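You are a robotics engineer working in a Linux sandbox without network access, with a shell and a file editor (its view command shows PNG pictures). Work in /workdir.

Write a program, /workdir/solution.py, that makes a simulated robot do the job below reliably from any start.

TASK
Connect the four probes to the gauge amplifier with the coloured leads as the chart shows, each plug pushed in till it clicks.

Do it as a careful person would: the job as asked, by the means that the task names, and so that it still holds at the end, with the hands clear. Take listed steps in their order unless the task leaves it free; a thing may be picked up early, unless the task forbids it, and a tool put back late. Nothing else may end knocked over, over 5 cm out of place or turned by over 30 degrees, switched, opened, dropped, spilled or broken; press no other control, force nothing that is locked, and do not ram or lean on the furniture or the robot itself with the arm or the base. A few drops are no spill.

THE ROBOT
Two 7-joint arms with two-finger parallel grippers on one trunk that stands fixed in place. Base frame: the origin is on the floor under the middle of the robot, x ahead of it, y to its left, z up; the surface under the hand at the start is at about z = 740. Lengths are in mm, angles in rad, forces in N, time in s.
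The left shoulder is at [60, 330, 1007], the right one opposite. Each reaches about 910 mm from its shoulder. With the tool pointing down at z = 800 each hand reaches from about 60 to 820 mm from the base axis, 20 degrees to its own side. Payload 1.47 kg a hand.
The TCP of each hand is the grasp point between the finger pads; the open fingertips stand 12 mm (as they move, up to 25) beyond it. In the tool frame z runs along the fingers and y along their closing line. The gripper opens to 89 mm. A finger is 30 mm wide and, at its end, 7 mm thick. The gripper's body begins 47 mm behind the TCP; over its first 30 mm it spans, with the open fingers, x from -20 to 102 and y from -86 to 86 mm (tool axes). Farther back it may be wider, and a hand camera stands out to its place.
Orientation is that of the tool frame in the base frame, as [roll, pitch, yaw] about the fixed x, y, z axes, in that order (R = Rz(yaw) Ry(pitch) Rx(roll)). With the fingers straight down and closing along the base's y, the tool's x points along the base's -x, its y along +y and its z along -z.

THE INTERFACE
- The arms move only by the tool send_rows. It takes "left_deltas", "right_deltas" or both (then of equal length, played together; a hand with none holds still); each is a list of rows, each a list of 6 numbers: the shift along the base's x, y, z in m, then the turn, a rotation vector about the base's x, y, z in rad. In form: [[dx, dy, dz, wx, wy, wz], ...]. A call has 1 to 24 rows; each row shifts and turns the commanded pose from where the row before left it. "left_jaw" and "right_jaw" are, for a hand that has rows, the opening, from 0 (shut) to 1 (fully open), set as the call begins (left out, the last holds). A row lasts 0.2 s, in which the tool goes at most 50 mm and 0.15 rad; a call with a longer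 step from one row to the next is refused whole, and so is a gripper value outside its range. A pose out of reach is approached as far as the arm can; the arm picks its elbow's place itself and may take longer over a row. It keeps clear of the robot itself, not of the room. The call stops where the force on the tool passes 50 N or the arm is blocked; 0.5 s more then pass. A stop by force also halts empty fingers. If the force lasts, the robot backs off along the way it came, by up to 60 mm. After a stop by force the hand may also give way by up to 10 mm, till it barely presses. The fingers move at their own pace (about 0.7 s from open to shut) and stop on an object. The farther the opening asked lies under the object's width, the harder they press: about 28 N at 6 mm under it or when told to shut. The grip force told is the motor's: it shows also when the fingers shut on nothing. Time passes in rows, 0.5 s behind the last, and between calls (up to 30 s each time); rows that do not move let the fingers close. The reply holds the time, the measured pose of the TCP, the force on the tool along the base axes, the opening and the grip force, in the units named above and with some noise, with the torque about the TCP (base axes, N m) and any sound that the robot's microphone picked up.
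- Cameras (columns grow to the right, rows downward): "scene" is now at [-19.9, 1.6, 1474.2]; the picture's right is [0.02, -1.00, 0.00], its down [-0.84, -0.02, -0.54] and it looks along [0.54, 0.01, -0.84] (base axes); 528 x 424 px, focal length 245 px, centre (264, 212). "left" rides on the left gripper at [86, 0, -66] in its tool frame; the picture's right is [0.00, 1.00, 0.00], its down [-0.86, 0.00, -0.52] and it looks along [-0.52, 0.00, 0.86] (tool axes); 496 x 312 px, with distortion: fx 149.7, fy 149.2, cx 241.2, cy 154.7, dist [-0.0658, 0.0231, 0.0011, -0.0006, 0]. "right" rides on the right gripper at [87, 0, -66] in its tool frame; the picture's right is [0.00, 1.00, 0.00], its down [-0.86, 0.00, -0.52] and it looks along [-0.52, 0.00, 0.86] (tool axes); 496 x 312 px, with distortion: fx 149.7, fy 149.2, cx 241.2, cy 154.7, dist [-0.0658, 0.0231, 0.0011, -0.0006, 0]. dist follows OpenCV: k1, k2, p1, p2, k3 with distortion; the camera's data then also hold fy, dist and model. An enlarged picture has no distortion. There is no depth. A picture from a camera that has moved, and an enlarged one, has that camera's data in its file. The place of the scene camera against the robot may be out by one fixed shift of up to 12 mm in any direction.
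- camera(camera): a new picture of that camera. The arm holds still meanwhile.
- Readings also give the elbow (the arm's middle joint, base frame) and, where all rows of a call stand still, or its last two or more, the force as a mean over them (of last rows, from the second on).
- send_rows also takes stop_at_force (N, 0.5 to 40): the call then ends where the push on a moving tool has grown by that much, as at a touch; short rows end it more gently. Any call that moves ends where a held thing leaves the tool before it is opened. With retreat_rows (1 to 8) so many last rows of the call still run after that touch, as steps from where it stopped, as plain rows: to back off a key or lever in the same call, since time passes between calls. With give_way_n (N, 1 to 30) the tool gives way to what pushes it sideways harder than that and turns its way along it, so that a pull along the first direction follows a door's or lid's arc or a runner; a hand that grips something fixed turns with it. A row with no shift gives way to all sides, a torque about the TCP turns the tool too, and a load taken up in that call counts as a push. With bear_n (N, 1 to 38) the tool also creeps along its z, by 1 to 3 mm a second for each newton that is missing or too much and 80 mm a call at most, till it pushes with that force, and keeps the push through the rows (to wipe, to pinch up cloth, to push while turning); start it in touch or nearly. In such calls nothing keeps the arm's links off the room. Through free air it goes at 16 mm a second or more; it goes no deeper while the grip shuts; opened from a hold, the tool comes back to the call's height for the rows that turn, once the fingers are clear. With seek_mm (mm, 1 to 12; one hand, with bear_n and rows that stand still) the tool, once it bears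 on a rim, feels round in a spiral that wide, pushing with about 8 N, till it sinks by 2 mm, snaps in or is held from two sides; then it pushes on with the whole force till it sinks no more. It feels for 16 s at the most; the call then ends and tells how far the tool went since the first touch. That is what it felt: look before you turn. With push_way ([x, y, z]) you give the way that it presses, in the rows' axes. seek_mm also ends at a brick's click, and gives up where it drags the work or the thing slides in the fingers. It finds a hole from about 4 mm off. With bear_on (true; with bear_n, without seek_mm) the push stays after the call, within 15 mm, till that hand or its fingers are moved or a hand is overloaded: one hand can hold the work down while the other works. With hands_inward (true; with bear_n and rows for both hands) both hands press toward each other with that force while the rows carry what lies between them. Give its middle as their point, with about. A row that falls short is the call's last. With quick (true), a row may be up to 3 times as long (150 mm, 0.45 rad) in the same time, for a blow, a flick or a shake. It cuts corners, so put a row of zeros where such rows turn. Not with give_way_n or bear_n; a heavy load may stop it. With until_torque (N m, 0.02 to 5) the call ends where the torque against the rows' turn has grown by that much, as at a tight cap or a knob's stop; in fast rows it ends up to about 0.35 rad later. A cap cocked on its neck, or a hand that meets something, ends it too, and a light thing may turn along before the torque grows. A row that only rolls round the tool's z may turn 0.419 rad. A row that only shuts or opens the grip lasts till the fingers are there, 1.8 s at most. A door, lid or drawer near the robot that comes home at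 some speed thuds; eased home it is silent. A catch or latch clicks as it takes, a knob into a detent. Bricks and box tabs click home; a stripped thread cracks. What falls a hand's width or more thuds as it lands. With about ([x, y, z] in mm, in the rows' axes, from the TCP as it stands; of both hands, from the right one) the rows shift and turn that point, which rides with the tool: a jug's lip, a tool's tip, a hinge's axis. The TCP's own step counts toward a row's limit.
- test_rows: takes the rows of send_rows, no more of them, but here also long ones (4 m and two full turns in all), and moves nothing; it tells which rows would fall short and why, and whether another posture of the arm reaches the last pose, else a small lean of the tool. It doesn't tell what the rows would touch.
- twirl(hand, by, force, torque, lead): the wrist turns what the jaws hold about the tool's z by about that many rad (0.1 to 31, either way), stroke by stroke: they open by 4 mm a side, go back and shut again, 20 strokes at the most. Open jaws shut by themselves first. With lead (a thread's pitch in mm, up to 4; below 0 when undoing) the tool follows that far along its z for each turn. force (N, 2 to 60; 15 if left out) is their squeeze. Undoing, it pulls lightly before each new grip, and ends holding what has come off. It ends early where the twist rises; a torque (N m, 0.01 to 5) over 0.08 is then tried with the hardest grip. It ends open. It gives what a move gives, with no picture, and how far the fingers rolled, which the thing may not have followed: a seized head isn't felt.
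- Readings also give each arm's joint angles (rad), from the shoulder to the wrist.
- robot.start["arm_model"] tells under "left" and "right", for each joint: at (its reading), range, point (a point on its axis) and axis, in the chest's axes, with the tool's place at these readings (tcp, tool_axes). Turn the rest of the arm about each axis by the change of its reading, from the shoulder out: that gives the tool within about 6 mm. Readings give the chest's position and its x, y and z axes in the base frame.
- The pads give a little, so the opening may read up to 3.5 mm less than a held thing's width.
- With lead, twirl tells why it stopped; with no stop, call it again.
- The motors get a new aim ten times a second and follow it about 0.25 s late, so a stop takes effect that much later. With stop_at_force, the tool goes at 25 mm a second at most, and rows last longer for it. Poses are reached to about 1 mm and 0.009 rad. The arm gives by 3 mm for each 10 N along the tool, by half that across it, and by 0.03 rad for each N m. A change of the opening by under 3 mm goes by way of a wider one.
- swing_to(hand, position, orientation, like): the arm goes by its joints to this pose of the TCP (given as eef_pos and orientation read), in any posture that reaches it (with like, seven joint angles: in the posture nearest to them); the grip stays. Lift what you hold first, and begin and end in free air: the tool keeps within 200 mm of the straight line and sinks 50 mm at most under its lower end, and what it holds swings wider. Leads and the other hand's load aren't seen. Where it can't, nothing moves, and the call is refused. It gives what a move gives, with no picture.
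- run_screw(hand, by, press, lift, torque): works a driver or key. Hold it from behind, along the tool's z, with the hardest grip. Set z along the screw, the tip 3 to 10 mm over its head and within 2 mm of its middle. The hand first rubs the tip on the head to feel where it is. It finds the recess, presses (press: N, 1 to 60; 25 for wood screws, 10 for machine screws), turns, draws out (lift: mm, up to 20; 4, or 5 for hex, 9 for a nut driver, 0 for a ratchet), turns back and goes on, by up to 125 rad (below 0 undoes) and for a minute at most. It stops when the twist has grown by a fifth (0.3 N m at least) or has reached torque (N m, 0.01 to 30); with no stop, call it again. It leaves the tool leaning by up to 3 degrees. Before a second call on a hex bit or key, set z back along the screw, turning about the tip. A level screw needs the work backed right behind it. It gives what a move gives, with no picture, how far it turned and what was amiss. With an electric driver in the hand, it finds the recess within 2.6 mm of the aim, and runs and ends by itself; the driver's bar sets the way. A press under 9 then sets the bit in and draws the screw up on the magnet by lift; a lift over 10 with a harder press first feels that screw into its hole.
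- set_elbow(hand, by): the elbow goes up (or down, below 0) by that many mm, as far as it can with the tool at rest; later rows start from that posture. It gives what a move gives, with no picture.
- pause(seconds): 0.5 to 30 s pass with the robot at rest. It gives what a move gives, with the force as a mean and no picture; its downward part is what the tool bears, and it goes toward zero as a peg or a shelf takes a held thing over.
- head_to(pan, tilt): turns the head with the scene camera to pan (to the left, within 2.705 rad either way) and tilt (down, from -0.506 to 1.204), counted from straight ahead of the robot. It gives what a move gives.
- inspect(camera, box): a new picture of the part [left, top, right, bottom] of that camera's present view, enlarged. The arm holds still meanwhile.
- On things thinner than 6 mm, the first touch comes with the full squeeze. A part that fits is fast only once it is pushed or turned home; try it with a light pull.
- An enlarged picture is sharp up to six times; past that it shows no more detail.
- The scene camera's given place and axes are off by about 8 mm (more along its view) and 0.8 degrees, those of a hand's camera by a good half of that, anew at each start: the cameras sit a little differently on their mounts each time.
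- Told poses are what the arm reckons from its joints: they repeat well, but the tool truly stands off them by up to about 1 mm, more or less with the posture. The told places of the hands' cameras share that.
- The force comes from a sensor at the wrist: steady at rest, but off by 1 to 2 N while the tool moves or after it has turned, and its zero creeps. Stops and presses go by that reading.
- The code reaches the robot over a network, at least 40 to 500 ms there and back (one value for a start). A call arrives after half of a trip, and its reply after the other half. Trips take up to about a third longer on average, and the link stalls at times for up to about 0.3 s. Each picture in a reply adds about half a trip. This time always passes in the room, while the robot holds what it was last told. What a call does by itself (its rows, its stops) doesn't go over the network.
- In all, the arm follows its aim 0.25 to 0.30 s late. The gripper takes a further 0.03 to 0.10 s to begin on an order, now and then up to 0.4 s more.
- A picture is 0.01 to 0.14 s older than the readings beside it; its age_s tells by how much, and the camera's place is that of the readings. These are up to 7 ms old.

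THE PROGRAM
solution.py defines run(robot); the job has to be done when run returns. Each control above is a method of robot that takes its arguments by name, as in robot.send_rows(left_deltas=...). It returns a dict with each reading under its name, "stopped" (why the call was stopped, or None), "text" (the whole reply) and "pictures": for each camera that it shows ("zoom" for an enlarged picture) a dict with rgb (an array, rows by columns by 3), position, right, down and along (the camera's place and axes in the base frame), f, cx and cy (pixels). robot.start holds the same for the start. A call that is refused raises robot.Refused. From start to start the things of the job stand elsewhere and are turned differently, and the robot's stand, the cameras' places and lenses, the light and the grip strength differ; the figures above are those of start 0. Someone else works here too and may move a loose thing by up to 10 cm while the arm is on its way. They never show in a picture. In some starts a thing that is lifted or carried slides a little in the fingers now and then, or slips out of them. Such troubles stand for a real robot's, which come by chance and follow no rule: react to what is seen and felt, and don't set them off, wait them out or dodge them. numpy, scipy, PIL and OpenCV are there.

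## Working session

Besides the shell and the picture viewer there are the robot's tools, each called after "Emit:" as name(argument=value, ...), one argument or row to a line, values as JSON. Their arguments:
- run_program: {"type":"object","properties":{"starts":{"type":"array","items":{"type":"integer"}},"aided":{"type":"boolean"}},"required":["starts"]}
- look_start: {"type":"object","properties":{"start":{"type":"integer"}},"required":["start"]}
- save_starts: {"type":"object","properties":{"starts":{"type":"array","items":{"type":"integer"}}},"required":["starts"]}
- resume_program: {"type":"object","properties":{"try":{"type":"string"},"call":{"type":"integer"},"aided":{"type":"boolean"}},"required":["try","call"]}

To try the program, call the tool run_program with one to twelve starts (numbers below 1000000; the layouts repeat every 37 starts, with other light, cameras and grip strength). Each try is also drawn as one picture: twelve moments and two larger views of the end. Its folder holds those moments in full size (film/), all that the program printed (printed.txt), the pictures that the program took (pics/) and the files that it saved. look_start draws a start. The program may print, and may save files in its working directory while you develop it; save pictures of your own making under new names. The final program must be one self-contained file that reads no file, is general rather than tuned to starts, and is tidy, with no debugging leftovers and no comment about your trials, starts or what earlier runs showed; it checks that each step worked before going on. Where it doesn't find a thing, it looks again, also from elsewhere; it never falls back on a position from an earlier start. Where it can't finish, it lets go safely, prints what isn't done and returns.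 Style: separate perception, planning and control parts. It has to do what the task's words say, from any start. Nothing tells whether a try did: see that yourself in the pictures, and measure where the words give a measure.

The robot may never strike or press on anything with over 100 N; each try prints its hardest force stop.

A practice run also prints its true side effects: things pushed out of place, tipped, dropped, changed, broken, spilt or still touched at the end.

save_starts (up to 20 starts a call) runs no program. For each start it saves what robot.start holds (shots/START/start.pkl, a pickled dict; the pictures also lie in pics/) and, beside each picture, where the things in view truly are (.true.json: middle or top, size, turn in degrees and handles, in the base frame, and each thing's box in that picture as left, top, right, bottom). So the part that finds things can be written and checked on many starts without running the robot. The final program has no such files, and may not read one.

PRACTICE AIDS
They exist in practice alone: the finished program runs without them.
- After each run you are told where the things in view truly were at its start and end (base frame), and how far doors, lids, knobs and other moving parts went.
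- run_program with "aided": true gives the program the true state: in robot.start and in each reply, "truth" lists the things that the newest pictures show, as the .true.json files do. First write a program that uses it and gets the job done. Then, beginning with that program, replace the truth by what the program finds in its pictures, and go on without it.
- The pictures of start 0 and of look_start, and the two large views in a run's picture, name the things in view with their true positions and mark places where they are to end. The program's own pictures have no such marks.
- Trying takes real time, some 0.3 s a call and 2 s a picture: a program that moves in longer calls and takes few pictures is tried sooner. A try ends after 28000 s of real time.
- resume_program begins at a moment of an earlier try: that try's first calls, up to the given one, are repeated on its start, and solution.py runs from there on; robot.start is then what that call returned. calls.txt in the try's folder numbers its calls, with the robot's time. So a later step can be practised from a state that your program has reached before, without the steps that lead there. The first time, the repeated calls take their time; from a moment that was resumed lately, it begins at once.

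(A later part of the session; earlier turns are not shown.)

```bash
cd /workdir && cat dev/src/f_plan.py
```

```text
# ======================================================================================
# Planning
# ======================================================================================

GRIP_BEHIND = 4.0  # the TCP behind the middle of a held plug's body
GRIP_OVER = 19.0  # the TCP over a held plug's axis
TOUCH_Z = TABLE_Z + FINGER_REACH
HOVER_Z = TABLE_Z + 92.0
CLEAR_Z = TABLE_Z + 200.0  # the fingers pass over the whole station
TURN_DISTANCE = 130.0  # before the sockets, where the hand can turn freely
BENCH_DEPTH = 220.0  # before the sockets, as far as plugs may be laid
BENCH_WIDTH = 300.0  # the same to the side of a row's middle

# The gripper's outline: height over the TCP, half width beside the opening, half depth.
GRIPPER = np.array([(-FINGER_REACH, 7, 15), (0, 14, 15), (17, 19, 15), (32, 39, 16), (47, 51, 20),
                    (67, 51, 24), (110, 51, 40), (140, 51, 50)])
HAND_CAMERA = np.mgrid[66:103:12, -22:23:11, -85:-46:19].reshape(3, -1).T


@dataclass
class Pinch:
    """Where the fingers close: the tool's pose, the opening before, and the width they meet."""
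    place: np.ndarray
    yaw: float
    gap: float
    width: float

    @property
    def angles(self):
        return self.yaw, 0.0, 0.0


def among(place, places):
    return any(np.all(np.abs(place - other) < [10, 10, 1]) for other in places)


def gripper_points(place, angles, gap):
    """Points on the skin of the gripper and its camera."""
    heights = np.arange(GRIPPER[0, 0], GRIPPER[-1, 0], 7.0)[:, None]
    turn = np.linspace(0, 2 * np.pi, 48, endpoint=False)
    rounded = (np.abs(np.cos(turn)) ** 3 + np.abs(np.sin(turn)) ** 3) ** (-1 / 3)
    x = np.interp(heights, GRIPPER[:, 0], GRIPPER[:, 2]) * rounded * np.cos(turn)
    y = (np.interp(heights, GRIPPER[:, 0], GRIPPER[:, 1]) + gap / 2) * rounded * np.sin(turn)
    skin = np.stack(np.broadcast_arrays(x, y, -heights), axis=-1).reshape(-1, 3)
    return place + np.vstack([skin, HAND_CAMERA]) @ tool_axes(*angles).T


def fits(station, place, angles, gap, plugged=None):
    """Whether the gripper stays off the housings, their base plate and the plugs in them."""
    points = gripper_points(place, angles, gap)
    for hand, panel in station.panels.items():
        shape, local = panel.shape, panel.local(points)
        boxes = [((-3, -shape.half_width - 3, -50), (200, shape.half_width + 3, shape.top + 3)),
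                 ((-9, -shape.half_width - 3, -50), (200, shape.half_width + 3, shape.plinth + 1)),
                 ((-12, -155, -50), (200, 155, 7))]
        for end in station.seated if plugged is None else plugged:
            if end.hand == hand:
                aside = panel.local(station.socket(end))[1]
                boxes.append(((-52, aside - 11, -50), (0, aside + 11, shape.height + 11)))
        if any(np.all((local > low) & (local < high), axis=1).any() for low, high in boxes):
            return False
    return True


def footprint(plug):
    """Places (x, y) that a lying plug covers."""
    side = heading(plug.yaw + np.pi / 2)
    profile = np.array([*PLUG_BOOT, *PLUG_BODY, PLUG_COLLAR[1], (PLUG_TIP, 3.0)])
    along = np.linspace(profile[0, 0], PLUG_TIP, 32)
    across = np.outer(np.interp(along, *profile.T), np.linspace(-1, 1, 9))
    return (plug.at(along)[:, None] + across[..., None] * side).reshape(-1, 3)[:, :2]


def along_and_across(points, origin, yaw):
    return (points[:, :2] - origin[:2]) @ np.array([heading(yaw)[:2], heading(yaw + np.pi / 2)[:2]]).T


def clutter(layout, plug, cables=COLOURS, flat_too=True):
    """Places (x, y) covered by the other plugs and by these cables, if wanted not the flat ones."""
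    found = [np.zeros((0, 2))] + [footprint(other) for other in layout.plugs if other is not plug]
    for colour in cables:
        points = layout.cables[colour]
        along, across = along_and_across(points, plug.centre, plug.yaw).T
        own_tail = (colour == plug.colour) & (along > -45) & (along < PLUG_TIP) & (np.abs(across) < 9)
        flat = (points[:, 2] < TABLE_Z + 5) & (np.abs(across) > 4)
        found.append(points[~own_tail & (flat_too | ~flat), :2])
    return np.vstack(found)


def elbow_room(pinch, points):
    """How far these places (x, y) stay from the open fingers and the space between them."""
    beyond = (np.abs(along_and_across(points, pinch.place, pinch.yaw))
              - [FINGER_HALF_WIDTH, pinch.gap / 2 + FINGER_THICKNESS]).max(axis=1)
    specks = 5
    return np.partition(beyond, specks)[specks] if len(beyond) > specks else np.inf


def plug_pinch(plug, gap=24.0, higher=0.0):
    return Pinch(plug.at(-GRIP_BEHIND) + (GRIP_OVER + higher) * UP, plug.yaw, gap, 2 * PLUG_RADIUS)


def wrist_reaches(hand, yaw):
    return abs(wrap(yaw - SIDE[hand] * np.radians(115))) < np.radians(160)


def plan_grip(station, layout, end, plug):
    """A grip from which the plug can be pushed in, or None if there is no room for one."""
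    for gap in (24.0, 19.0):
        pinch = plug_pinch(plug, gap)
        if (wrist_reaches(end.hand, plug.yaw) and fits(station, pinch.place, pinch.angles, gap)
                and elbow_room(pinch, clutter(layout, plug)) > 1.0):
            return pinch
    return None


def hemmed_in(station, plug, plugged=None):
    """Whether the gripper cannot get at a plug once these ends (by default all) are plugged in."""
    pinch = plug_pinch(plug)
    return not fits(station, pinch.place, pinch.angles, pinch.gap,
                    station.wiring if plugged is None else plugged)


def endangers(station, layout, end, plug, other):
    """Whether a plug, once in its socket, or its hanging cable would bar the way to another plug."""
    panel, side = station.panels[end.hand], SIDE[end.hand]

    def before_and_outside(points):
        local = panel.local(points) - panel.local(station.socket(end))
        return -local[..., 0], side * local[..., 1]

    before, outside = before_and_outside(np.vstack([plug.centre, layout.cables[end.colour]]))
    depth = np.median(before[np.argsort(np.abs(outside + 50))[:300]])
    slack = max(0.0, outside[0] - 0.6 * depth)
    before, outside = before_and_outside(other.centre)
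    if -150 < outside < 45 + 0.4 * slack and before < max(depth, 120) + 40 + 0.3 * slack:
        return True
    return abs(outside) < 150 and hemmed_in(station, other, [end])


def loose_pinches(layout, plug):
    """Ways to take hold of a plug or its cable just to move it: (pinch, what must be clear)."""
    others = [colour for colour in COLOURS if colour != plug.colour]
    for along in (0.0, 20.0):
        part = replace(plug, centre=plug.at(along))
        yield plug_pinch(part, 20.0), clutter(layout, plug)
        yield plug_pinch(part, 20.0, higher=3.0), clutter(layout, plug, others, flat_too=False)
    line, obstacles = trace_cable(plug, layout, 150), clutter(layout, plug, others)
    for before, middle, after in zip(line[1:], line[3:], line[5:]):
        yaw = np.arctan2(*(before - after)[::-1])
        yield Pinch(np.array([*middle, TOUCH_Z]), yaw, 12.0, 2 * CABLE_RADIUS), obstacles


def plan_shift(station, layout, end, plug, risk, tried):
    """A pinch on a plug or its cable, unlike those tried, and where to take it; or None."""
    choices = []
    for pinch, obstacles in loose_pinches(layout, plug):
        if not wrist_reaches(end.hand, pinch.yaw):
            pinch.yaw += np.pi
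        if not among(pinch.place, tried) and fits(station, pinch.place, pinch.angles, pinch.gap):
            room = np.clip(elbow_room(pinch, obstacles), -3.0, 3.0)
            choices.append((room - 0.02 * np.linalg.norm(pinch.place - plug.centre), pinch))
    for _, pinch in sorted(choices, key=lambda choice: -choice[0]):
        shift = way_to_clear(station, layout, end, plug, pinch, risk)
        if shift is not None:
            return pinch, pinch.place + shift
    return None


def way_to_clear(station, layout, end, plug, pinch, risk):
    """The shift that brings a pinched plug to a safe place with room to grip it, or None."""
    panel, obstacles = station.panels[end.hand], clutter(layout, plug)[::2]
    anchors = [station.socket(other) for other in station.seated if other.colour == end.colour]

    def merit(shift):
        there = replace(plug, centre=plug.centre + shift)
        room = min(elbow_room(plug_pinch(there), obstacles), 20.0)
        behind, aside, _ = panel.local(there.centre)
        overreach = [-behind - BENCH_DEPTH, behind + 60, abs(aside) - BENCH_WIDTH]
        overreach += [np.linalg.norm(there.centre - anchor) - 0.85 * LEAD_LENGTH for anchor in anchors]
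        buckling = max(0.0, -shift @ plug.axis - 50)
        return (room - 0.05 * np.linalg.norm(shift) - 0.3 * buckling - np.maximum(overreach, 0).sum()
                - 30 * hemmed_in(station, there) - 25 * risk(there))

    shifts = [length * heading(yaw) for length in (35, 55, 80, 105) for yaw in RING]
    shifts += [length * heading(plug.yaw + turn) for length in (135, 170, 210)
               for turn in np.linspace(-0.6, 0.6, 9)]
    return next((shift for shift in sorted(shifts, key=merit, reverse=True)
                 if all(fits(station, pinch.place + part * shift, pinch.angles, pinch.gap)
                        for part in np.linspace(0.1, 1, 10))), None)


def plan_rake(station, layout, end, plug, tried):
    """Where the shut fingers can reach down behind a lead that lies close to the housings.

    Returns the tool's place and angles with the fingers on the table, and its stroke; or None.
    """
    panel = station.panels[end.hand]
    angles = (panel.yaw, np.radians(16), 0.0)
    heel = tool_axes(*angles) @ [FINGER_HALF_WIDTH, 0, FINGER_REACH]
    line = np.vstack([plug.centre[:2], trace_cable(plug, layout, 150)])
    lead = np.vstack([footprint(plug), line + CABLE_RADIUS * panel.inward[:2]])
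    for target in line:
        abreast = lead[np.abs((lead - target) @ panel.leftward[:2]) < FINGER_THICKNESS + 4]
        behind = ((abreast - target) @ panel.inward[:2]).max() + 4
        place = np.array([*target, TABLE_Z]) + behind * panel.inward - heel
        stroke = TURN_DISTANCE + panel.local(place + heel)[0]
        if stroke > 30 and not among(place, tried) and fits(station, place + 3 * UP, angles, 0.0):
            return place, angles, -stroke * panel.inward
    return None


def plan_hover(station, end, plug):
    """A pose over a plug, or as near as the station allows, from which the hand camera sees it."""
    yaw = plug.yaw if wrist_reaches(end.hand, plug.yaw) else plug.yaw + SIDE[end.hand] * np.pi / 2
    place = np.array([*plug.at(-GRIP_BEHIND)[:2], HOVER_Z])
    while not fits(station, place - 5 * UP, (yaw, 0.0, 0.0), 30.0):
        place -= 5 * station.panels[end.hand].inward
    return place, (yaw, 0.0, 0.0)


def assign_ends(station, layout):
    """Which loose plug goes to which free socket: {end: plug}."""
    loose = {}
    for colour in COLOURS:
        ends = [End(colour, hand) for hand in SIDE if End(colour, hand) not in station.seated]
        plugs = [plug for plug in layout.plugs if plug.colour == colour]
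        plugs.sort(key=lambda p: -p.score - 0.1 * len(trace_cable(p, layout, 30)))
        plugs = sorted(plugs[:len(ends)], key=lambda p: -p.centre[1])
        if len(plugs) == 1 and len(ends) == 2 and plugs[0].centre[1] < station.centre[1]:
            ends.reverse()
        loose.update(zip(ends, plugs))
    return loose


def choose_step(station, layout, loose, attempts):
    """The end to work on next, and the end for whose sake it is only to be moved aside, if any."""
    def victims(end):
        return [other for other in loose if other != end and attempts[other] < 3
                and endangers(station, layout, end, loose[end], loose[other])]

    def cost(end):
        plug = loose[end]
        far_ends = [p for e, p in loose.items() if e.colour == end.colour and e != end]
        dragging = sum(max(0.0, np.linalg.norm(p.centre - station.socket(end)) - 0.85 * LEAD_LENGTH)
                       for p in far_ends)
        return (dragging - 2 * station.panels[end.hand].local(plug.centre)[0]
                + 1000 * len(victims(end)) + 600 * max(0, attempts[end] - 2))

    stuck = [end for end in loose if attempts[end] < 5 and hemmed_in(station, loose[end], [])]
    if stuck:
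        return min(stuck, key=attempts.__getitem__), None
    end = min(loose, key=cost)
    in_the_way = victims(end)
    return (in_the_way[0], end) if in_the_way else (end, None)
```

```bash
cd /workdir && cat dev/src/m_arm.py dev/src/n_hand.py
```

```text
# ======================================================================================
# Control: arms and cameras
# ======================================================================================

class Listener:
    """The robot's controls, with a record of all sounds that their replies tell of."""

    def __init__(self, robot):
        self.robot, self.start = robot, robot.start
        self.sounds = []

    def __getattr__(self, control):
        def call(**arguments):
            reply = getattr(self.robot, control)(**arguments)
            self.sounds += [line for line in reply["text"].splitlines() if line.startswith("heard")]
            return reply
        return call

    def heard(self, sound):
        """How often that sound has been heard so far."""
        return sum(sound in line for line in self.sounds)


class Camera:
    """One of the robot's cameras, with what is known of its mounting error."""

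    def __init__(self, robot, name):
        self.robot, self.name = robot, name
        self.fix = np.zeros(6)
        self.whole = robot.start["pictures"][name]

    def look(self):
        self.whole = self.robot.camera(camera=self.name)["pictures"][self.name]
        return View(self.whole, self.fix)

    def enlarge(self, low, high):
        size = View(self.whole).size
        low = np.clip(low, 0, size - 24)
        high = np.clip(high, low + 24, size)
        reply = self.robot.inspect(camera=self.name, box=[int(v) for v in (*low, *high)])
        return View(reply["pictures"]["zoom"], self.fix)

    def look_at(self, points):
        """An enlarged picture of these places; the camera has not moved since look()."""
        pixels = View(self.whole, self.fix).project(points)
        return self.enlarge(pixels.min(axis=0), pixels.max(axis=0))

    def look_between(self, top, bottom):
        """An enlarged picture of the middle columns between two slopes below the camera's axis."""
        whole = View(self.whole)
        half_width = (bottom - top) / 2 * whole.size[0] / whole.size[1]
        return self.enlarge(whole.middle + whole.f * np.array([-half_width, top]),
                            whole.middle + whole.f * np.array([half_width, bottom]))


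class Arm:
    """One arm. It is sent to poses given as a TCP place and (yaw, lean, roll)."""

    ROW_TURN = 0.13
    MOST_ROWS = 24

    def __init__(self, robot, name):
        self.robot, self.name, self.side = robot, name, SIDE[name]
        self.camera = Camera(robot, name)
        self.reply = robot.start
        self.forget_aim()
        mount = View(self.camera.whole)
        self.mount_place = (mount.position - self.place) @ self.axes
        self.mount_axes = mount.axes @ self.axes

    def reading(self, key):
        return np.array(self.reply[f"{self.name}_{key}"], float)

    @property
    def place(self):
        return self.reading("eef_pos")

    @property
    def axes(self):
        return Rotation.from_euler("xyz", self.reading("orientation")).as_matrix()

    @property
    def force(self):
        return self.reading("wrist_force")

    @property
    def gap(self):
        return float(self.reading("finger_gap"))

    def pose_in(self, view):
        """The tool's (place, axes) when its camera took that picture."""
        told = View(view.picture)
        axes = told.axes.T @ self.mount_axes
        return told.position - axes @ self.mount_place, axes

    def wrist_yaw(self, yaw):
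        """The same heading, counted the way round that the wrist can turn."""
        middle = self.side * np.radians(120)
        return middle + wrap(yaw - middle)

    def forget_aim(self):
        """Count the next move from where the tool is."""
        turn = Rotation.from_matrix(self.axes @ tool_axes(0.0).T).as_euler("ZYX")
        self.aim = self.place
        self.angles = np.array([self.wrist_yaw(turn[0]), -turn[1], turn[2]])

    def send(self, rows, gap=None, **options):
        options[f"{self.name}_deltas"] = np.asarray(rows, float).tolist()
        if gap is not None:
            options[f"{self.name}_jaw"] = float(gap) / FULL_GAP
        self.reply = self.robot.send_rows(**options)
        stopped = self.reply["stopped"] or ("out of reach" if "out of reach" in self.reply["text"] else None)
        if stopped:
            self.forget_aim()
        return stopped

    def rows_to(self, place, angles, step):
        """Rows along a straight line to a pose, which becomes the aim."""
        angles = self.angles if angles is None else np.array([self.wrist_yaw(angles[0]), *angles[1:]])
        shift = np.asarray(place, float) - self.aim
        count = int(max(1, np.ceil(np.linalg.norm(shift) / step),
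                        np.ceil(np.linalg.norm(angles - self.angles) / self.ROW_TURN)))
        frames = [tool_axes(*a) for a in np.linspace(self.angles, angles, count + 1)]
        self.aim, self.angles = self.aim + shift, angles
        return [np.r_[shift / count / 1000, Rotation.from_matrix(after @ before.T).as_rotvec()]
                for before, after in zip(frames, frames[1:])]

    def follow(self, poses, step=40.0, gap=None, settle=0, **options):
        """Go through (place, angles) poses. Returns why the arm stopped early, or None."""
        rows = [row for place, angles in poses for row in self.rows_to(place, angles, step)]
        rows += [np.zeros(6)] * settle
        for first in range(0, len(rows), self.MOST_ROWS):
            stopped = self.send(rows[first:first + self.MOST_ROWS], gap, **options)
            if stopped:
                return stopped
        return None

    def travel(self, poses, settle=0, **options):
        """Go through poses in free air, and check that the tool got there."""
        back = [(self.aim, self.angles)]
        if self.follow(poses, settle=settle, **options):
            raise Trouble(f"the {self.name} arm stopped short")
        if np.linalg.norm(self.place - self.aim) > 8:
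            self.follow(poses[-2::-1] + back)
            raise Trouble(f"the {self.name} arm met something")
        if settle:
            self.aim = self.place

    def move(self, place, angles=None, **options):
        self.travel([(place, angles)], **options)

    def feel(self, place, force, step=1.5):
        """Go gently toward a place. True if something was touched on the way."""
        return bool(self.follow([(place, None)], step=step, stop_at_force=force))

    def set_gap(self, gap):
        self.send([np.zeros(6)], gap)


# ======================================================================================
# Control: handling the leads
# ======================================================================================

class Hand(Arm):
    """An arm with the skills of the job. Each skill raises Trouble if it did not work."""

    OPEN = 24.0
    PUSH = 20.0
    STAND_OFF = 16.0  # of the pin from the socket while the plug is looked at
    AIM_OFFSETS = ((0, 0), (0, 0), (0, 2.5), (0, -2.5), (2.5, 0), (-2.5, 0))  # (left, up)
    PANEL_VIEWS = ((0, 25, 175, 135), (40, 25, 185, 140), (30, 40, 190, 90), (0, 40, 175, 80),
                   (0, 0, 110, 170))  # yaw and lean in degrees, the camera before and over the row

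    def __init__(self, robot, name):
        super().__init__(robot, name)
        self.neutral = None
        self.room = self.OPEN  # how far the fingers may open where they are

    def fly(self, place, angles, **options):
        """Go up, across above everything, and down to a pose."""
        over = np.array([place[0], place[1], max(place[2], CLEAR_Z)])
        up = np.array([*self.aim[:2], max(self.aim[2], CLEAR_Z)])
        self.travel([(up, None), (over, angles), (place, angles)], **options)

    def park(self):
        self.fly([350.0, self.side * 450.0, 1020.0], (self.side * 0.5, 0.0, 0.0))

    def view_panel(self, panel):
        """Pictures of a row of sockets from several sides, the first from the front."""
        pictures = []
        for yaw, lean, before, over in self.PANEL_VIEWS:
            angles = (panel.yaw + self.side * np.radians(yaw), np.radians(lean), 0.0)
            lens = panel.centre - before * heading(angles[0]) + over * UP
            go = self.move if pictures else self.fly
            go(lens - tool_axes(*angles) @ self.mount_place, angles, gap=self.OPEN, settle=2)
            pictures.append(self.camera.look_between(-0.6, 0.4).picture)
        return pictures

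    def look_down(self):
        sight = Sight(self.camera.look_between(-0.9, 0.3))
        self.neutral = sight.neutral
        return sight

    def look_in_hand(self, colour):
        """The held plug's pose in the room."""
        view = self.camera.look_between(0.05, 0.6)
        yaw, lean, _ = self.angles
        guess = Plug(colour, self.place + self.axes @ [-GRIP_BEHIND, 0, GRIP_OVER], yaw, lean)
        plug = fit_held(Sight(view, self.neutral), guess)
        print("DBG held", np.round((plug.centre - guess.centre) @ self.axes * [-1, 1, -1], 1), round(np.degrees(plug.pitch - lean), 1), round(plug.score, 2), self.gap)
        if plug.score < 0.35 or self.gap < 9:
            raise Trouble("the plug is no longer in the fingers")
        return plug

    def touch_table(self, place):
        """Come down till the fingertips all but rest on the table; place is where they should."""
        if not self.feel(place + 4 * UP, 6, step=3.0):
            self.feel(place - 3 * UP, 4, step=0.8)
        if self.place[2] > place[2] + 2.5:
            raise Trouble("something is under the fingers")
        self.move(self.place + 0.4 * UP)

    def take(self, pinch):
        """Come down round a plug or a cable and close on it."""
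        self.room = pinch.gap
        over = np.array([*pinch.place[:2], self.aim[2]])
        if np.linalg.norm(over - self.aim) > 10 or abs(wrap(pinch.yaw - self.angles[0])) > 0.2:
            self.fly(over, pinch.angles)
        self.travel([(over, pinch.angles), (pinch.place + 25 * UP, None)], gap=pinch.gap, step=20.0,
                    settle=2)
        if pinch.place[2] <= TOUCH_Z:
            self.touch_table(pinch.place)
        elif self.feel(pinch.place, 6, step=2.5) and self.place[2] > pinch.place[2] + 2:
            raise Trouble("something is under the fingers")
        self.set_gap(0.0)
        print("DBG take", np.round(self.place - pinch.place, 1), self.gap, self.force)
        if not pinch.width - 3.3 < self.gap < pinch.width + 1.5:
            raise Trouble(f"the fingers closed to {self.gap:.0f} mm, not {pinch.width:.0f} mm")

    def let_go(self, gap=None):
        self.set_gap(gap or self.room)
        self.move(self.aim + 40 * UP, step=15.0, settle=1)

    def lay_down(self, place, angles=None):
        """Take what is held to a place on the table and leave it there."""
        height = max(self.aim[2], place[2] + 22)
        self.travel([(np.array([*self.aim[:2], height]), None), (np.array([*place[:2], height]), angles),
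                     (place + 15 * UP, None)], step=15.0)
        self.feel(place + UP, 6, step=2.5)
        self.let_go()

    def rake(self, place, angles, stroke):
        """Set the shut fingers on the table and draw them along it."""
        self.fly(place + 40 * UP, angles, gap=0.0)
        self.touch_table(place)
        self.feel(self.aim + stroke, 15, step=5.0)
        self.move(self.aim - 6 * stroke / np.linalg.norm(stroke) + 2 * UP)

    def carry(self, panel, socket):
        """Bring the plug just taken from the table before its socket, pointing at it."""
        ready = socket - (self.STAND_OFF + PLUG_TIP + GRIP_BEHIND) * panel.inward + GRIP_OVER * UP
        lifted = self.aim + 25 * UP
        too_near = max(0.0, TURN_DISTANCE + panel.local(lifted)[0])
        self.travel([(lifted, None), (lifted + 15 * UP - too_near * panel.inward, None),
                     (socket - TURN_DISTANCE * panel.inward + (GRIP_OVER + 25) * UP, (panel.yaw, 0, 0)),
                     (ready + 25 * UP, None), (ready, None)], step=22.0, settle=2)

    def push(self, panel, travel):
        """Push the held plug toward the panel, then ease off. True if it clicked."""
        clicks = self.robot.heard("snap")
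        for further in (travel + 6.0, 3.0):
            stopped = self.feel(self.aim + further * panel.inward, self.PUSH, step=1.3)
            clicked = self.robot.heard("snap") > clicks
            print("DBG push", np.round(panel.local(self.place), 1), self.force, stopped, clicked)
            if stopped or clicked:
                break
        self.move(self.place)
        return clicked

    def plug_in(self, panel, socket, colour):
        """Line the held plug up with the socket and push it in till it clicks."""
        for left, up in self.AIM_OFFSETS:
            plug = self.look_in_hand(colour)
            tip = (plug.at(PLUG_TIP) - self.place) @ self.axes
            lean = self.angles[1] - plug.pitch
            if -tip[0] < FINGER_HALF_WIDTH + PIN_LENGTH + 1 or not -0.2 < lean < 0.4:
                raise Trouble("the plug has slid in the fingers")
            angles = (panel.yaw, lean if abs(lean) > 0.05 else 0.0, 0.0)
            at_mouth = socket + left * panel.leftward + up * UP - tool_axes(*angles) @ tip
            self.move(at_mouth - 6 * panel.inward, angles, step=8.0)
            if self.push(panel, 6 + PIN_LENGTH):
                return
            self.move(at_mouth - self.STAND_OFF * panel.inward, step=5.0, settle=2)
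        raise Trouble("the plug did not click in")

    def put_back(self, panel, grip):
        """Take a plug that did not go in back to the table, about where it was gripped."""
        too_near = max(0.0, TURN_DISTANCE + panel.local(grip.place)[0])
        self.travel([(self.aim + 25 * UP, None), (self.aim + 25 * UP - 90 * panel.inward, None)], step=20.0)
        self.lay_down(grip.place - too_near * panel.inward, grip.angles)

    def press_home(self, panel, seat):
        """Grip a plug that sits in its socket and push it all the way in."""
        grip = plug_pinch(seat)
        self.fly(grip.place + 40 * UP, grip.angles, gap=grip.gap)
        self.take(grip)
        self.push(panel, PIN_LENGTH / 2)
        self.let_go()

    def sees_seated(self, seat):
        """Whether the hand camera, from just above, shows a plug in its seat."""
        return is_seated(Sight(self.camera.look_between(-0.2, 0.35), self.neutral), seat)
```

```bash
cd /workdir && cat dev/src/p_job.py; cat dev/build.sh dev/dbg.py
```

```text
# ======================================================================================
# The job
# ======================================================================================

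class Job:
    HEAD_POSES = ((0.0, 0.95), (0.0, 0.75), (0.3, 0.9), (-0.3, 0.9))
    MOST_ATTEMPTS = 8

    def __init__(self, robot):
        self.robot = robot = Listener(robot)
        self.scene = Camera(robot, "scene")
        self.hands = {name: Hand(robot, name) for name in SIDE}
        self.station = None
        self.attempts = Counter()
        self.tried = []
        self.pops = 0

    def look_around(self, find, what):
        """What find() gives, from the first head pose where it gives anything."""
        for pan, tilt in self.HEAD_POSES:
            self.robot.head_to(pan=pan, tilt=tilt)
            found = find(self.scene.look())
            if found:
                return found
        raise Trouble(f"{what} could not be made out")

    def spot_panels(self, overview):
        """Both rows of sockets as the scene camera has them: [(panel, picture)], left first."""
        found = []
        for shape, middle in zip((PROBES, AMPLIFIER), find_housings(overview) or ()):
            near = np.array([middle[0] - 60, middle[1], TABLE_Z + shape.height])
            view = self.scene.look_at([near + [0, 160, -30], near + [0, -160, 60]])
            found.append((find_panel(view, shape, near), view.picture))
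        if any(panel is None for panel, _ in found):
            return None
        return sorted(found, key=lambda item: -item[0].centre[1])

    def measure_panel(self, hand, rough):
        """A panel's exact place and its labels, from the hand camera, which this also calibrates."""
        pictures = []
        for shift in (0.0, 25.0, -25.0):
            pictures = hand.view_panel(replace(rough, centre=rough.centre + shift * rough.leftward)) + pictures
            fix, panel, sightings, spread = calibrate(pictures, rough)
            print("DBG cal", hand.name, np.round(fix, 3), np.round(panel.centre, 1), sightings, round(spread, 2))
            if sightings >= 3 * rough.shape.count and spread < 0.6:
                hand.camera.fix = fix
                hand.park()
                return panel, [socket_labels(View(pictures[0], fix), panel)]
        raise Trouble(f"the sockets of the {rough.shape.name} could not be measured")

    def read_chart(self, panels, labels):
        """The socket for each end of each lead, or None if the chart is not read for sure."""
        near = np.mean([panel.centre for panel in panels.values()], axis=0) + [255, 0, 100]
        rows = chart_rows(self.scene.look_at([near + [-70, 340, -120], near + [70, -340, 140]]), near)
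        if len(rows) < len(COLOURS):
            return None
        wiring = {}
        for hand, panel in panels.items():
            column = 0 if panel.shape is PROBES else 1
            indices = match_labels([rows[colour][1][column] for colour in COLOURS], labels[hand])
            if indices is None:
                return None
            wiring.update({End(colour, hand): index for colour, index in zip(COLOURS, indices)})
        return wiring

    def find_station(self):
        rough, pictures = zip(*self.look_around(self.spot_panels, "the probes and the amplifier"))
        panels, labels = {}, {}
        for (name, hand), panel in zip(self.hands.items(), rough):
            panels[name], labels[name] = self.measure_panel(hand, panel)
        self.scene.fix = align_camera(pictures, rough, list(panels.values()))
        wiring = self.look_around(lambda _: self.read_chart(panels, labels), "the chart")
        print("DBG", np.round(self.scene.fix, 3), list(wiring.values()))
        self.station = Station(panels, wiring)

    def survey(self):
        """The whole table before the station, from the scene camera."""
        x, y, _ = self.station.centre
        halves = [[[x - 220, y + side * 560, TABLE_Z], [x - 140, y - side * 40, TABLE_Z]]
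                  for side in SIDE.values()]
        return see_layout([Sight(self.scene.look_at(half)) for half in halves], self.station)

    def search(self):
        """The same from the hand cameras, for plugs that the scene camera does not show."""
        sights = []
        for hand in self.hands.values():
            for aside, yaw in ((90, 0.0), (330, 0.6)):
                x, y, _ = self.station.centre + [-130, hand.side * aside, 0]
                hand.fly([x, y, CLEAR_Z], (hand.side * yaw, 0.0, 0.0), settle=2)
                sights.append(hand.look_down())
            hand.park()
        return see_layout(sights, self.station)

    def find_loose(self):
        """The layout, and the loose plugs that are still worth a try."""
        for look in (self.survey, self.search, self.survey):
            layout = look()
            loose = {end: plug for end, plug in assign_ends(self.station, layout).items()
                     if self.attempts[end] < self.MOST_ATTEMPTS}
            if loose:
                return layout, loose
        raise Trouble("no loose plug is in sight that can be handled")

    def seen_seated(self):
        """The ends whose plug the scene camera shows at its socket."""
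        seen = set()
        for hand, panel in self.station.panels.items():
            reach = 150 * panel.leftward + 60 * panel.inward
            sight = Sight(self.scene.look_at(panel.centre - 70 * panel.inward + [reach, -reach]))
            seen |= {end for end in self.station.wiring
                     if end.hand == hand and is_seated(sight, self.station.seat(end))}
        return seen

    def close_look(self, end, loose):
        """Bring the hand over a plug and see it anew: (plug, what lies round it)."""
        hand, plug = self.hands[end.hand], loose[end]
        for _ in range(3):
            hand.fly(*plan_hover(self.station, end, plug), gap=hand.OPEN, settle=2)
            layout = see_layout([hand.look_down()], self.station, {**loose, end: plug}.values())
            seen = min((p for p in layout.plugs if p.colour == end.colour), default=None,
                       key=lambda p: np.linalg.norm(p.centre - plug.centre))
            if seen is None:
                break
            print("DBG close", np.round(seen.centre, 1), np.round(seen.centre - plug.centre, 1), round(np.degrees(seen.yaw)), round(np.degrees(wrap(seen.yaw - plug.yaw))), round(seen.score, 2))
            if np.linalg.norm(seen.centre - plug.centre) < 15 and abs(wrap(seen.yaw - plug.yaw)) < 0.5:
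                return seen, layout
            plug = seen
        raise Trouble("the plug is not where it was")

    def connect(self, end, grip):
        hand, panel = self.hands[end.hand], self.station.panels[end.hand]
        hand.take(grip)
        hand.carry(panel, self.station.socket(end))
        try:
            hand.plug_in(panel, self.station.socket(end), end.colour)
        except Trouble:
            if hand.gap > CABLE_RADIUS:
                hand.put_back(panel, grip)
            raise
        hand.let_go(hand.OPEN)
        if not hand.sees_seated(self.station.seat(end)):
            raise Trouble("the plug did not stay in its socket")
        self.station.seated.add(end)

    def move_aside(self, end, plug, layout, risk):
        """Bring a plug into the clear: by itself, by its cable, or by raking it from the housings."""
        station, hand = self.station, self.hands[end.hand]
        shift = plan_shift(station, layout, end, plug, risk, self.tried)
        rake = hemmed_in(station, plug, station.seated) and plan_rake(station, layout, end, plug, self.tried)
        if shift and not (rake and np.linalg.norm(shift[0].place - plug.centre) > 75):
            pinch, place = shift
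            print("DBG shift", (pinch.place - plug.centre).round(), pinch.width, (place - pinch.place).round())
            self.tried.append(pinch.place)
            hand.take(pinch)
            hand.lay_down(place)
        elif rake:
            print("DBG rake", rake[0].round(), rake[2].round())
            self.tried.append(rake[0])
            hand.rake(*rake)
        else:
            raise Trouble("there is no room for the fingers")

    def work_on(self, end, yielding_to, loose, overall):
        """Plug an end in or, where it has to make way or cannot be gripped, move it aside."""
        def risk(there):
            return sum((1.0 if other == yielding_to else 0.15)
                       * endangers(self.station, overall, other, loose[other], there)
                       for other in loose if other != end)

        plug, close = self.close_look(end, loose)
        layout = merged(close, overall)
        grip = None if yielding_to else plan_grip(self.station, layout, end, plug)
        if grip:
            self.connect(end, grip)
        else:
            self.move_aside(end, plug, layout, risk)

    def attempt(self, end, step, *arguments):
        """Try a step with that end's hand. Whatever comes of it, the hand ends parked and empty."""
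        hand = self.hands[end.hand]
        self.attempts[end] += 1
        try:
            step(*arguments)
        except Trouble as trouble:
            print(f"The {end.colour} lead, {end.hand} end: {trouble}.")
            hand.let_go()
        hand.park()

    def check_seats(self):
        """See which plugs are in; after the sound of one coming loose, press them home again."""
        station = self.station
        station.seated = self.seen_seated()
        if self.robot.heard("pop") > self.pops:
            self.pops = self.robot.heard("pop")
            for end in sorted(station.seated):
                self.attempt(end, self.hands[end.hand].press_home, station.panels[end.hand],
                             station.seat(end))
            station.seated = self.seen_seated()

    def missing(self):
        return [end for end in self.station.wiring if end not in self.station.seated]

    def connect_all(self):
        for hand in self.hands.values():
            hand.park()
        self.find_station()
        while self.missing():
            layout, loose = self.find_loose()
            end, yielding_to = choose_step(self.station, layout, loose, self.attempts)
            print("DBG ---", end.colour, end.hand, yielding_to and "for " + yielding_to.colour, len(loose), len(layout.plugs), round(max(h.reply["t"] for h in self.hands.values())))
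            if sum(self.attempts.values()) > 24: raise Trouble("DBG cap")
            self.attempt(end, self.work_on, end, yielding_to, loose, layout)
            if not self.missing() or self.robot.heard("pop") > self.pops:
                self.check_seats()

    def give_up(self, reason, errors):
        """Let go, take the hands away, and tell what is left to do."""
        for hand in self.hands.values():
            for step in (hand.let_go, hand.park):
                with suppress(*errors):
                    step()
        left = "all leads" if self.station is None else ", ".join(
            f"the {end.colour} lead at the {self.station.panels[end.hand].shape.name}"
            for end in self.missing())
        print(f"Not done: {reason}. Still to be plugged in: {left or 'nothing'}.")


def run(robot):
    job, errors = Job(robot), (Trouble, robot.Refused)
    try:
        job.connect_all()
        print("All four leads are connected as the chart shows.")
    except errors as reason:
        job.give_up(reason, errors)
#!/bin/bash
# build.sh [extra files]: joins the source parts into solution.py
cd /workdir; cat dev/src/*.py > dev/sol.py; cat dev/sol.py "$@" > solution.py; python3 -c "import solution"

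import pickle as _pk
np.set_printoptions(suppress=True,linewidth=200)
class _Rec:
    def __init__(s,r): s.r=r; s.start=r.start; s.Refused=r.Refused; s.log=[('start',{},r.start)]
    def __getattr__(s,n):
        def f(**k):
            x=getattr(s.r,n)(**k); s.log.append((n,k,x)); return x
        return f
_run=run
def run(robot):
    import builtins,traceback
    rec=_Rec(robot); out=open('log.txt','w')
    def pr(*a,**k): builtins.print(len(rec.log)-1,*a,file=out,flush=True)
    globals()['print']=pr; globals()['REC']=rec
    try: _run(rec)
    except Exception: pr(traceback.format_exc()); builtins.print('CRASH')
    finally:
        _pk.dump(rec.log,open('rec.pkl','wb')); out.close()
        builtins.print(open('log.txt').read().splitlines()[-1][:200])
```

```bash
cd /workdir && cat dev/src/e_plugs.py
```

```text
# ======================================================================================
# Perception: plugs and cables
# ======================================================================================

RING = np.linspace(0, 2 * np.pi, 20, endpoint=False)


def outline(view, plug, part):
    """The outline in the picture of one round part of a plug."""
    side = heading(plug.yaw + np.pi / 2)
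    over = heading(plug.yaw, plug.pitch + np.pi / 2)
    circle = np.outer(np.cos(RING), side) + np.outer(np.sin(RING), over)
    points = np.vstack([plug.at(along) + radius * circle for along, radius in part])
    return cv2.convexHull(view.project(points).astype(np.float32))[:, 0]


class Sight:
    """A view sorted by colour, against which plug poses can be scored."""

    def __init__(self, view, neutral=None):
        self.view = view
        self.neutral = neutral_colour(view.rgb) if neutral is None else neutral
        self.maps = colour_maps(view.rgb, self.neutral)
        self.hidden, self.row_sums = {}, {}
        for name, share in self.maps.items():
            others = sum(self.maps[colour] for colour in COLOURS if colour != name)
            if name in COLOURS:
                others = cv2.dilate(others, disc(4))
            self.hidden[name] = hidden = np.minimum(others, 1 - share)
            for key, votes in ((name, 2 * share - 1 + hidden), ("over " + name, hidden)):
                self.row_sums[key] = np.cumsum(votes, axis=1) - votes / 2

    def votes_inside(self, name, polygon):
        """Pixels of that colour less the other pixels, inside a convex polygon."""
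        corners = np.vstack([polygon, polygon[:1]]).astype(float)
        edges = np.diff(corners, axis=0)
        points = corners[:-1, None] + edges[:, None] * ((np.arange(6) + 0.5) / 6)[:, None]
        sums = ndimage.map_coordinates(self.row_sums[name], [points[..., 1], points[..., 0]],
                                       order=1, mode="nearest")
        return np.sign(cv2.contourArea(polygon, True)) * (sums.mean(axis=1) @ edges[:, 1])

    def votes_visible(self, name, polygon, cover):
        votes = self.votes_inside(name, polygon)
        if cover is not None:
            area, shared = cv2.intersectConvexConvex(polygon, cover)
            if area > 0.5 and shared is not None:
                votes -= self.votes_inside(name, shared[:, 0])
        return votes

    def score(self, plug):
        """The pixels that speak for a plug in this pose, less those against; other leads abstain."""
        view = self.view
        body, boot = outline(view, plug, PLUG_BODY), outline(view, plug, PLUG_BOOT)
        camera_along = (view.position - plug.centre) @ plug.axis
        if camera_along < PLUG_BODY[0][0]:
            return self.votes_visible(plug.colour, body, boot) + self.votes_inside("black", boot)
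        collar = outline(view, plug, PLUG_COLLAR) if camera_along > PLUG_BODY[1][0] else None
        return self.votes_visible(plug.colour, body, collar) + self.votes_visible("black", boot, body)

    def score_with_tail(self, plug):
        return self.score(plug) + self.votes_inside(plug.colour, outline(self.view, plug, PLUG_TAIL))

    def full_score(self, plug):
        """The score of a plug at that place in a perfect picture."""
        body = outline(self.view, plug, PLUG_BODY)
        return 1.15 * (cv2.contourArea(body) - 0.4 * self.votes_inside("over " + plug.colour, body))


def best_pose(rating, steps):
    """The offsets, searched in units of steps, that give the highest rating."""
    count = len(steps)
    found = np.zeros(count)
    for size in (1.0, 0.4):
        simplex = found + size * np.vstack([np.zeros(count), np.eye(count)])
        found = minimize(lambda x: -rating(x * steps), found, method="Nelder-Mead",
                         options={"initial_simplex": simplex, "xatol": 0.04, "fatol": 1e-3}).x
    return found * steps


def fit_lying(sight, guess):
    """Refine the pose of a plug that lies on the table."""
    size = sight.full_score(guess)

    def moved(x):
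        return replace(guess, centre=guess.centre + [x[0], x[1], 0], yaw=guess.yaw + x[2])

    plug = moved(best_pose(lambda x: sight.score(moved(x)) / size, np.array([2.0, 2.0, 0.15])))
    return replace(plug, score=sight.score(plug) / size)


def fit_held(sight, guess):
    """Refine the pose of a plug between the fingers, where it can slide and tip but not swing."""
    size = sight.full_score(guess)
    ways = np.array([heading(guess.yaw), heading(guess.yaw + np.pi / 2), UP])
    usual = np.array([3.0, 1.0, 2.0, 0.1])

    def moved(x):
        return replace(guess, centre=guess.centre + x[:3] @ ways, pitch=guess.pitch + x[3])

    def rating(x):
        return sight.score(moved(x)) / size - 0.01 * np.sum(np.sqrt(1 + (x / usual) ** 2))

    rough = max((np.array([along, 0, 0, pitch]) for along in range(-15, 16, 3)
                 for pitch in (-0.4, -0.2, 0.0, 0.2, 0.4)), key=rating)
    plug = moved(rough + best_pose(lambda x: rating(rough + x), usual))
    return replace(plug, score=sight.score(plug) / size)


def is_seated(sight, seat):
    """Whether a sight shows a plug as it stands when it is home."""
    plug = fit_held(sight, seat)
    print("DBG seated", np.round(plug.centre - seat.centre, 1), round(np.degrees(plug.pitch), 1), round(plug.score, 2))
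    return plug.score > 0.35 and np.linalg.norm(plug.centre - seat.centre) < 5


def find_plugs(sight, colour, allowed):
    """Likely poses of plugs of one colour that lie at allowed places on the table."""
    view = sight.view
    middle = view.at_height(view.size / 2, LYING_Z)
    scale = view.f / ((middle - view.position) @ view.axes[2])
    own, hidden = (cv2.GaussianBlur(share[colour], (0, 0), 4.5 * scale)
                   for share in (sight.maps, sight.hidden))
    thick = own / (1 - 0.5 * hidden)
    peaks = (thick > 0.48) & (thick == ndimage.maximum_filter(thick, size=int(14 * scale) | 1))
    rows, columns = np.nonzero(peaks)
    order = np.argsort(-thick[rows, columns])
    places = view.at_height(np.c_[columns, rows][order].reshape(-1, 2), LYING_Z)
    guesses = [max((Plug(colour, place, yaw) for yaw in RING), key=sight.score_with_tail)
               for place in [place for place in places if allowed(place)][:14]]
    return [guess for guess in guesses if sight.score(guess) > 0.15 * sight.full_score(guess)]


def distinct(plugs):
    """The first of each group of finds at the same place."""
    kept = []
    for plug in plugs:
        if all(np.linalg.norm(plug.centre - other.centre) > 12 for other in kept):
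            kept.append(plug)
    return kept


def cable_points(sight, colour, plugs):
    """Places on the table that a colour's cable covers in a sight, its plugs left out."""
    mask = (sight.maps[colour] > 0.5).astype(np.uint8)
    for plug in plugs:
        if plug.colour == colour:
            swollen = [(along * 1.2, radius + 2) for along, radius in PLUG_BODY]
            cv2.fillConvexPoly(mask, np.round(outline(sight.view, plug, swollen)).astype(np.int32), 0)
    return sight.view.at_height(np.c_[columns, rows].reshape(-1, 2), TABLE_Z + 3)


def see_layout(sights, station, expected=()):
    """The loose plugs and the cables that these sights show. Expected plugs may be half hidden."""
    def confirmed(guesses_in, least):
        fitted = [fit_lying(sight, guess) for sight in sights for guess in guesses_in(sight)
                  if sight.view.shows(guess.at(np.array([-20, 14]))).all()]
        return sorted((plug for plug in fitted if plug.score > least), key=lambda plug: -plug.score)

    def fresh(sight):
        return [guess for colour in COLOURS for guess in find_plugs(sight, colour, station.on_bench)]

    plugs = distinct(confirmed(lambda _: expected, 0.28) + confirmed(fresh, 0.6 if expected else 0.44))
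    cables = {colour: np.vstack([cable_points(sight, colour, plugs) for sight in sights])
              for colour in COLOURS}
    return Layout(plugs, cables, sights)


def trace_cable(plug, layout, length):
    """Places (x, y) along the cable that leaves a plug, about 6 mm apart."""
    points = layout.cables[plug.colour][:, :2]
    line, way = [plug.at(PLUG_BOOT[0][0])[:2]], -plug.axis[:2]
    while length > 0:
        offsets = points - line[-1]
        distances = np.linalg.norm(offsets, axis=1)
        ahead = offsets @ way > 0.75 * distances
        rings = (ahead & (np.abs(distances - stride) < 1.5) for stride in (6, 12, 18))
        ring = next((ring for ring in rings if ring.sum() > 2), None)
        if ring is None:
            break
        stride = np.median(offsets[ring], axis=0)
        line.append(line[-1] + stride)
        length -= np.linalg.norm(stride)
        way = way + stride / np.linalg.norm(stride)
        way /= np.linalg.norm(way)
    return np.array(line)


def raised(points, eye, colour, sights):
    """Cable points seen from an eye, moved up their rays to where other sights show that cable."""
    rays = (eye - points) / (eye - points)[:, 2:]
    ladder = points[:, None] + np.arange(0.0, 110.0, 3.0)[:, None] * rays[:, None]
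    agreed = np.zeros(ladder.shape[:2], bool)
    for sight in sights:
        near_cable = cv2.dilate((sight.maps[colour] > 0.4).astype(np.uint8), disc(5))
        pixels = np.moveaxis(sight.view.project(ladder), -1, 0)[::-1]
        agreed |= ndimage.map_coordinates(near_cable, pixels, order=0) > 0
    return ladder[np.arange(len(points)), agreed.argmax(axis=1)]


def merged(close, overall):
    """A close look's layout, given heights and filled up round its edge from the overall one."""
    view = close.sights[0].view
    plugs = [plug for plug in overall.plugs if not view.shows(plug.at(np.array([-25, 25]))).all()
             and all(np.linalg.norm(plug.centre - other.centre) > 15 for other in close.plugs)]
    cables = {colour: np.vstack([raised(close.cables[colour], view.position, colour, overall.sights),
                                 points[~view.shows(points, 4)]])
              for colour, points in overall.cables.items()}
    return Layout(close.plugs + plugs, cables, close.sights)
```

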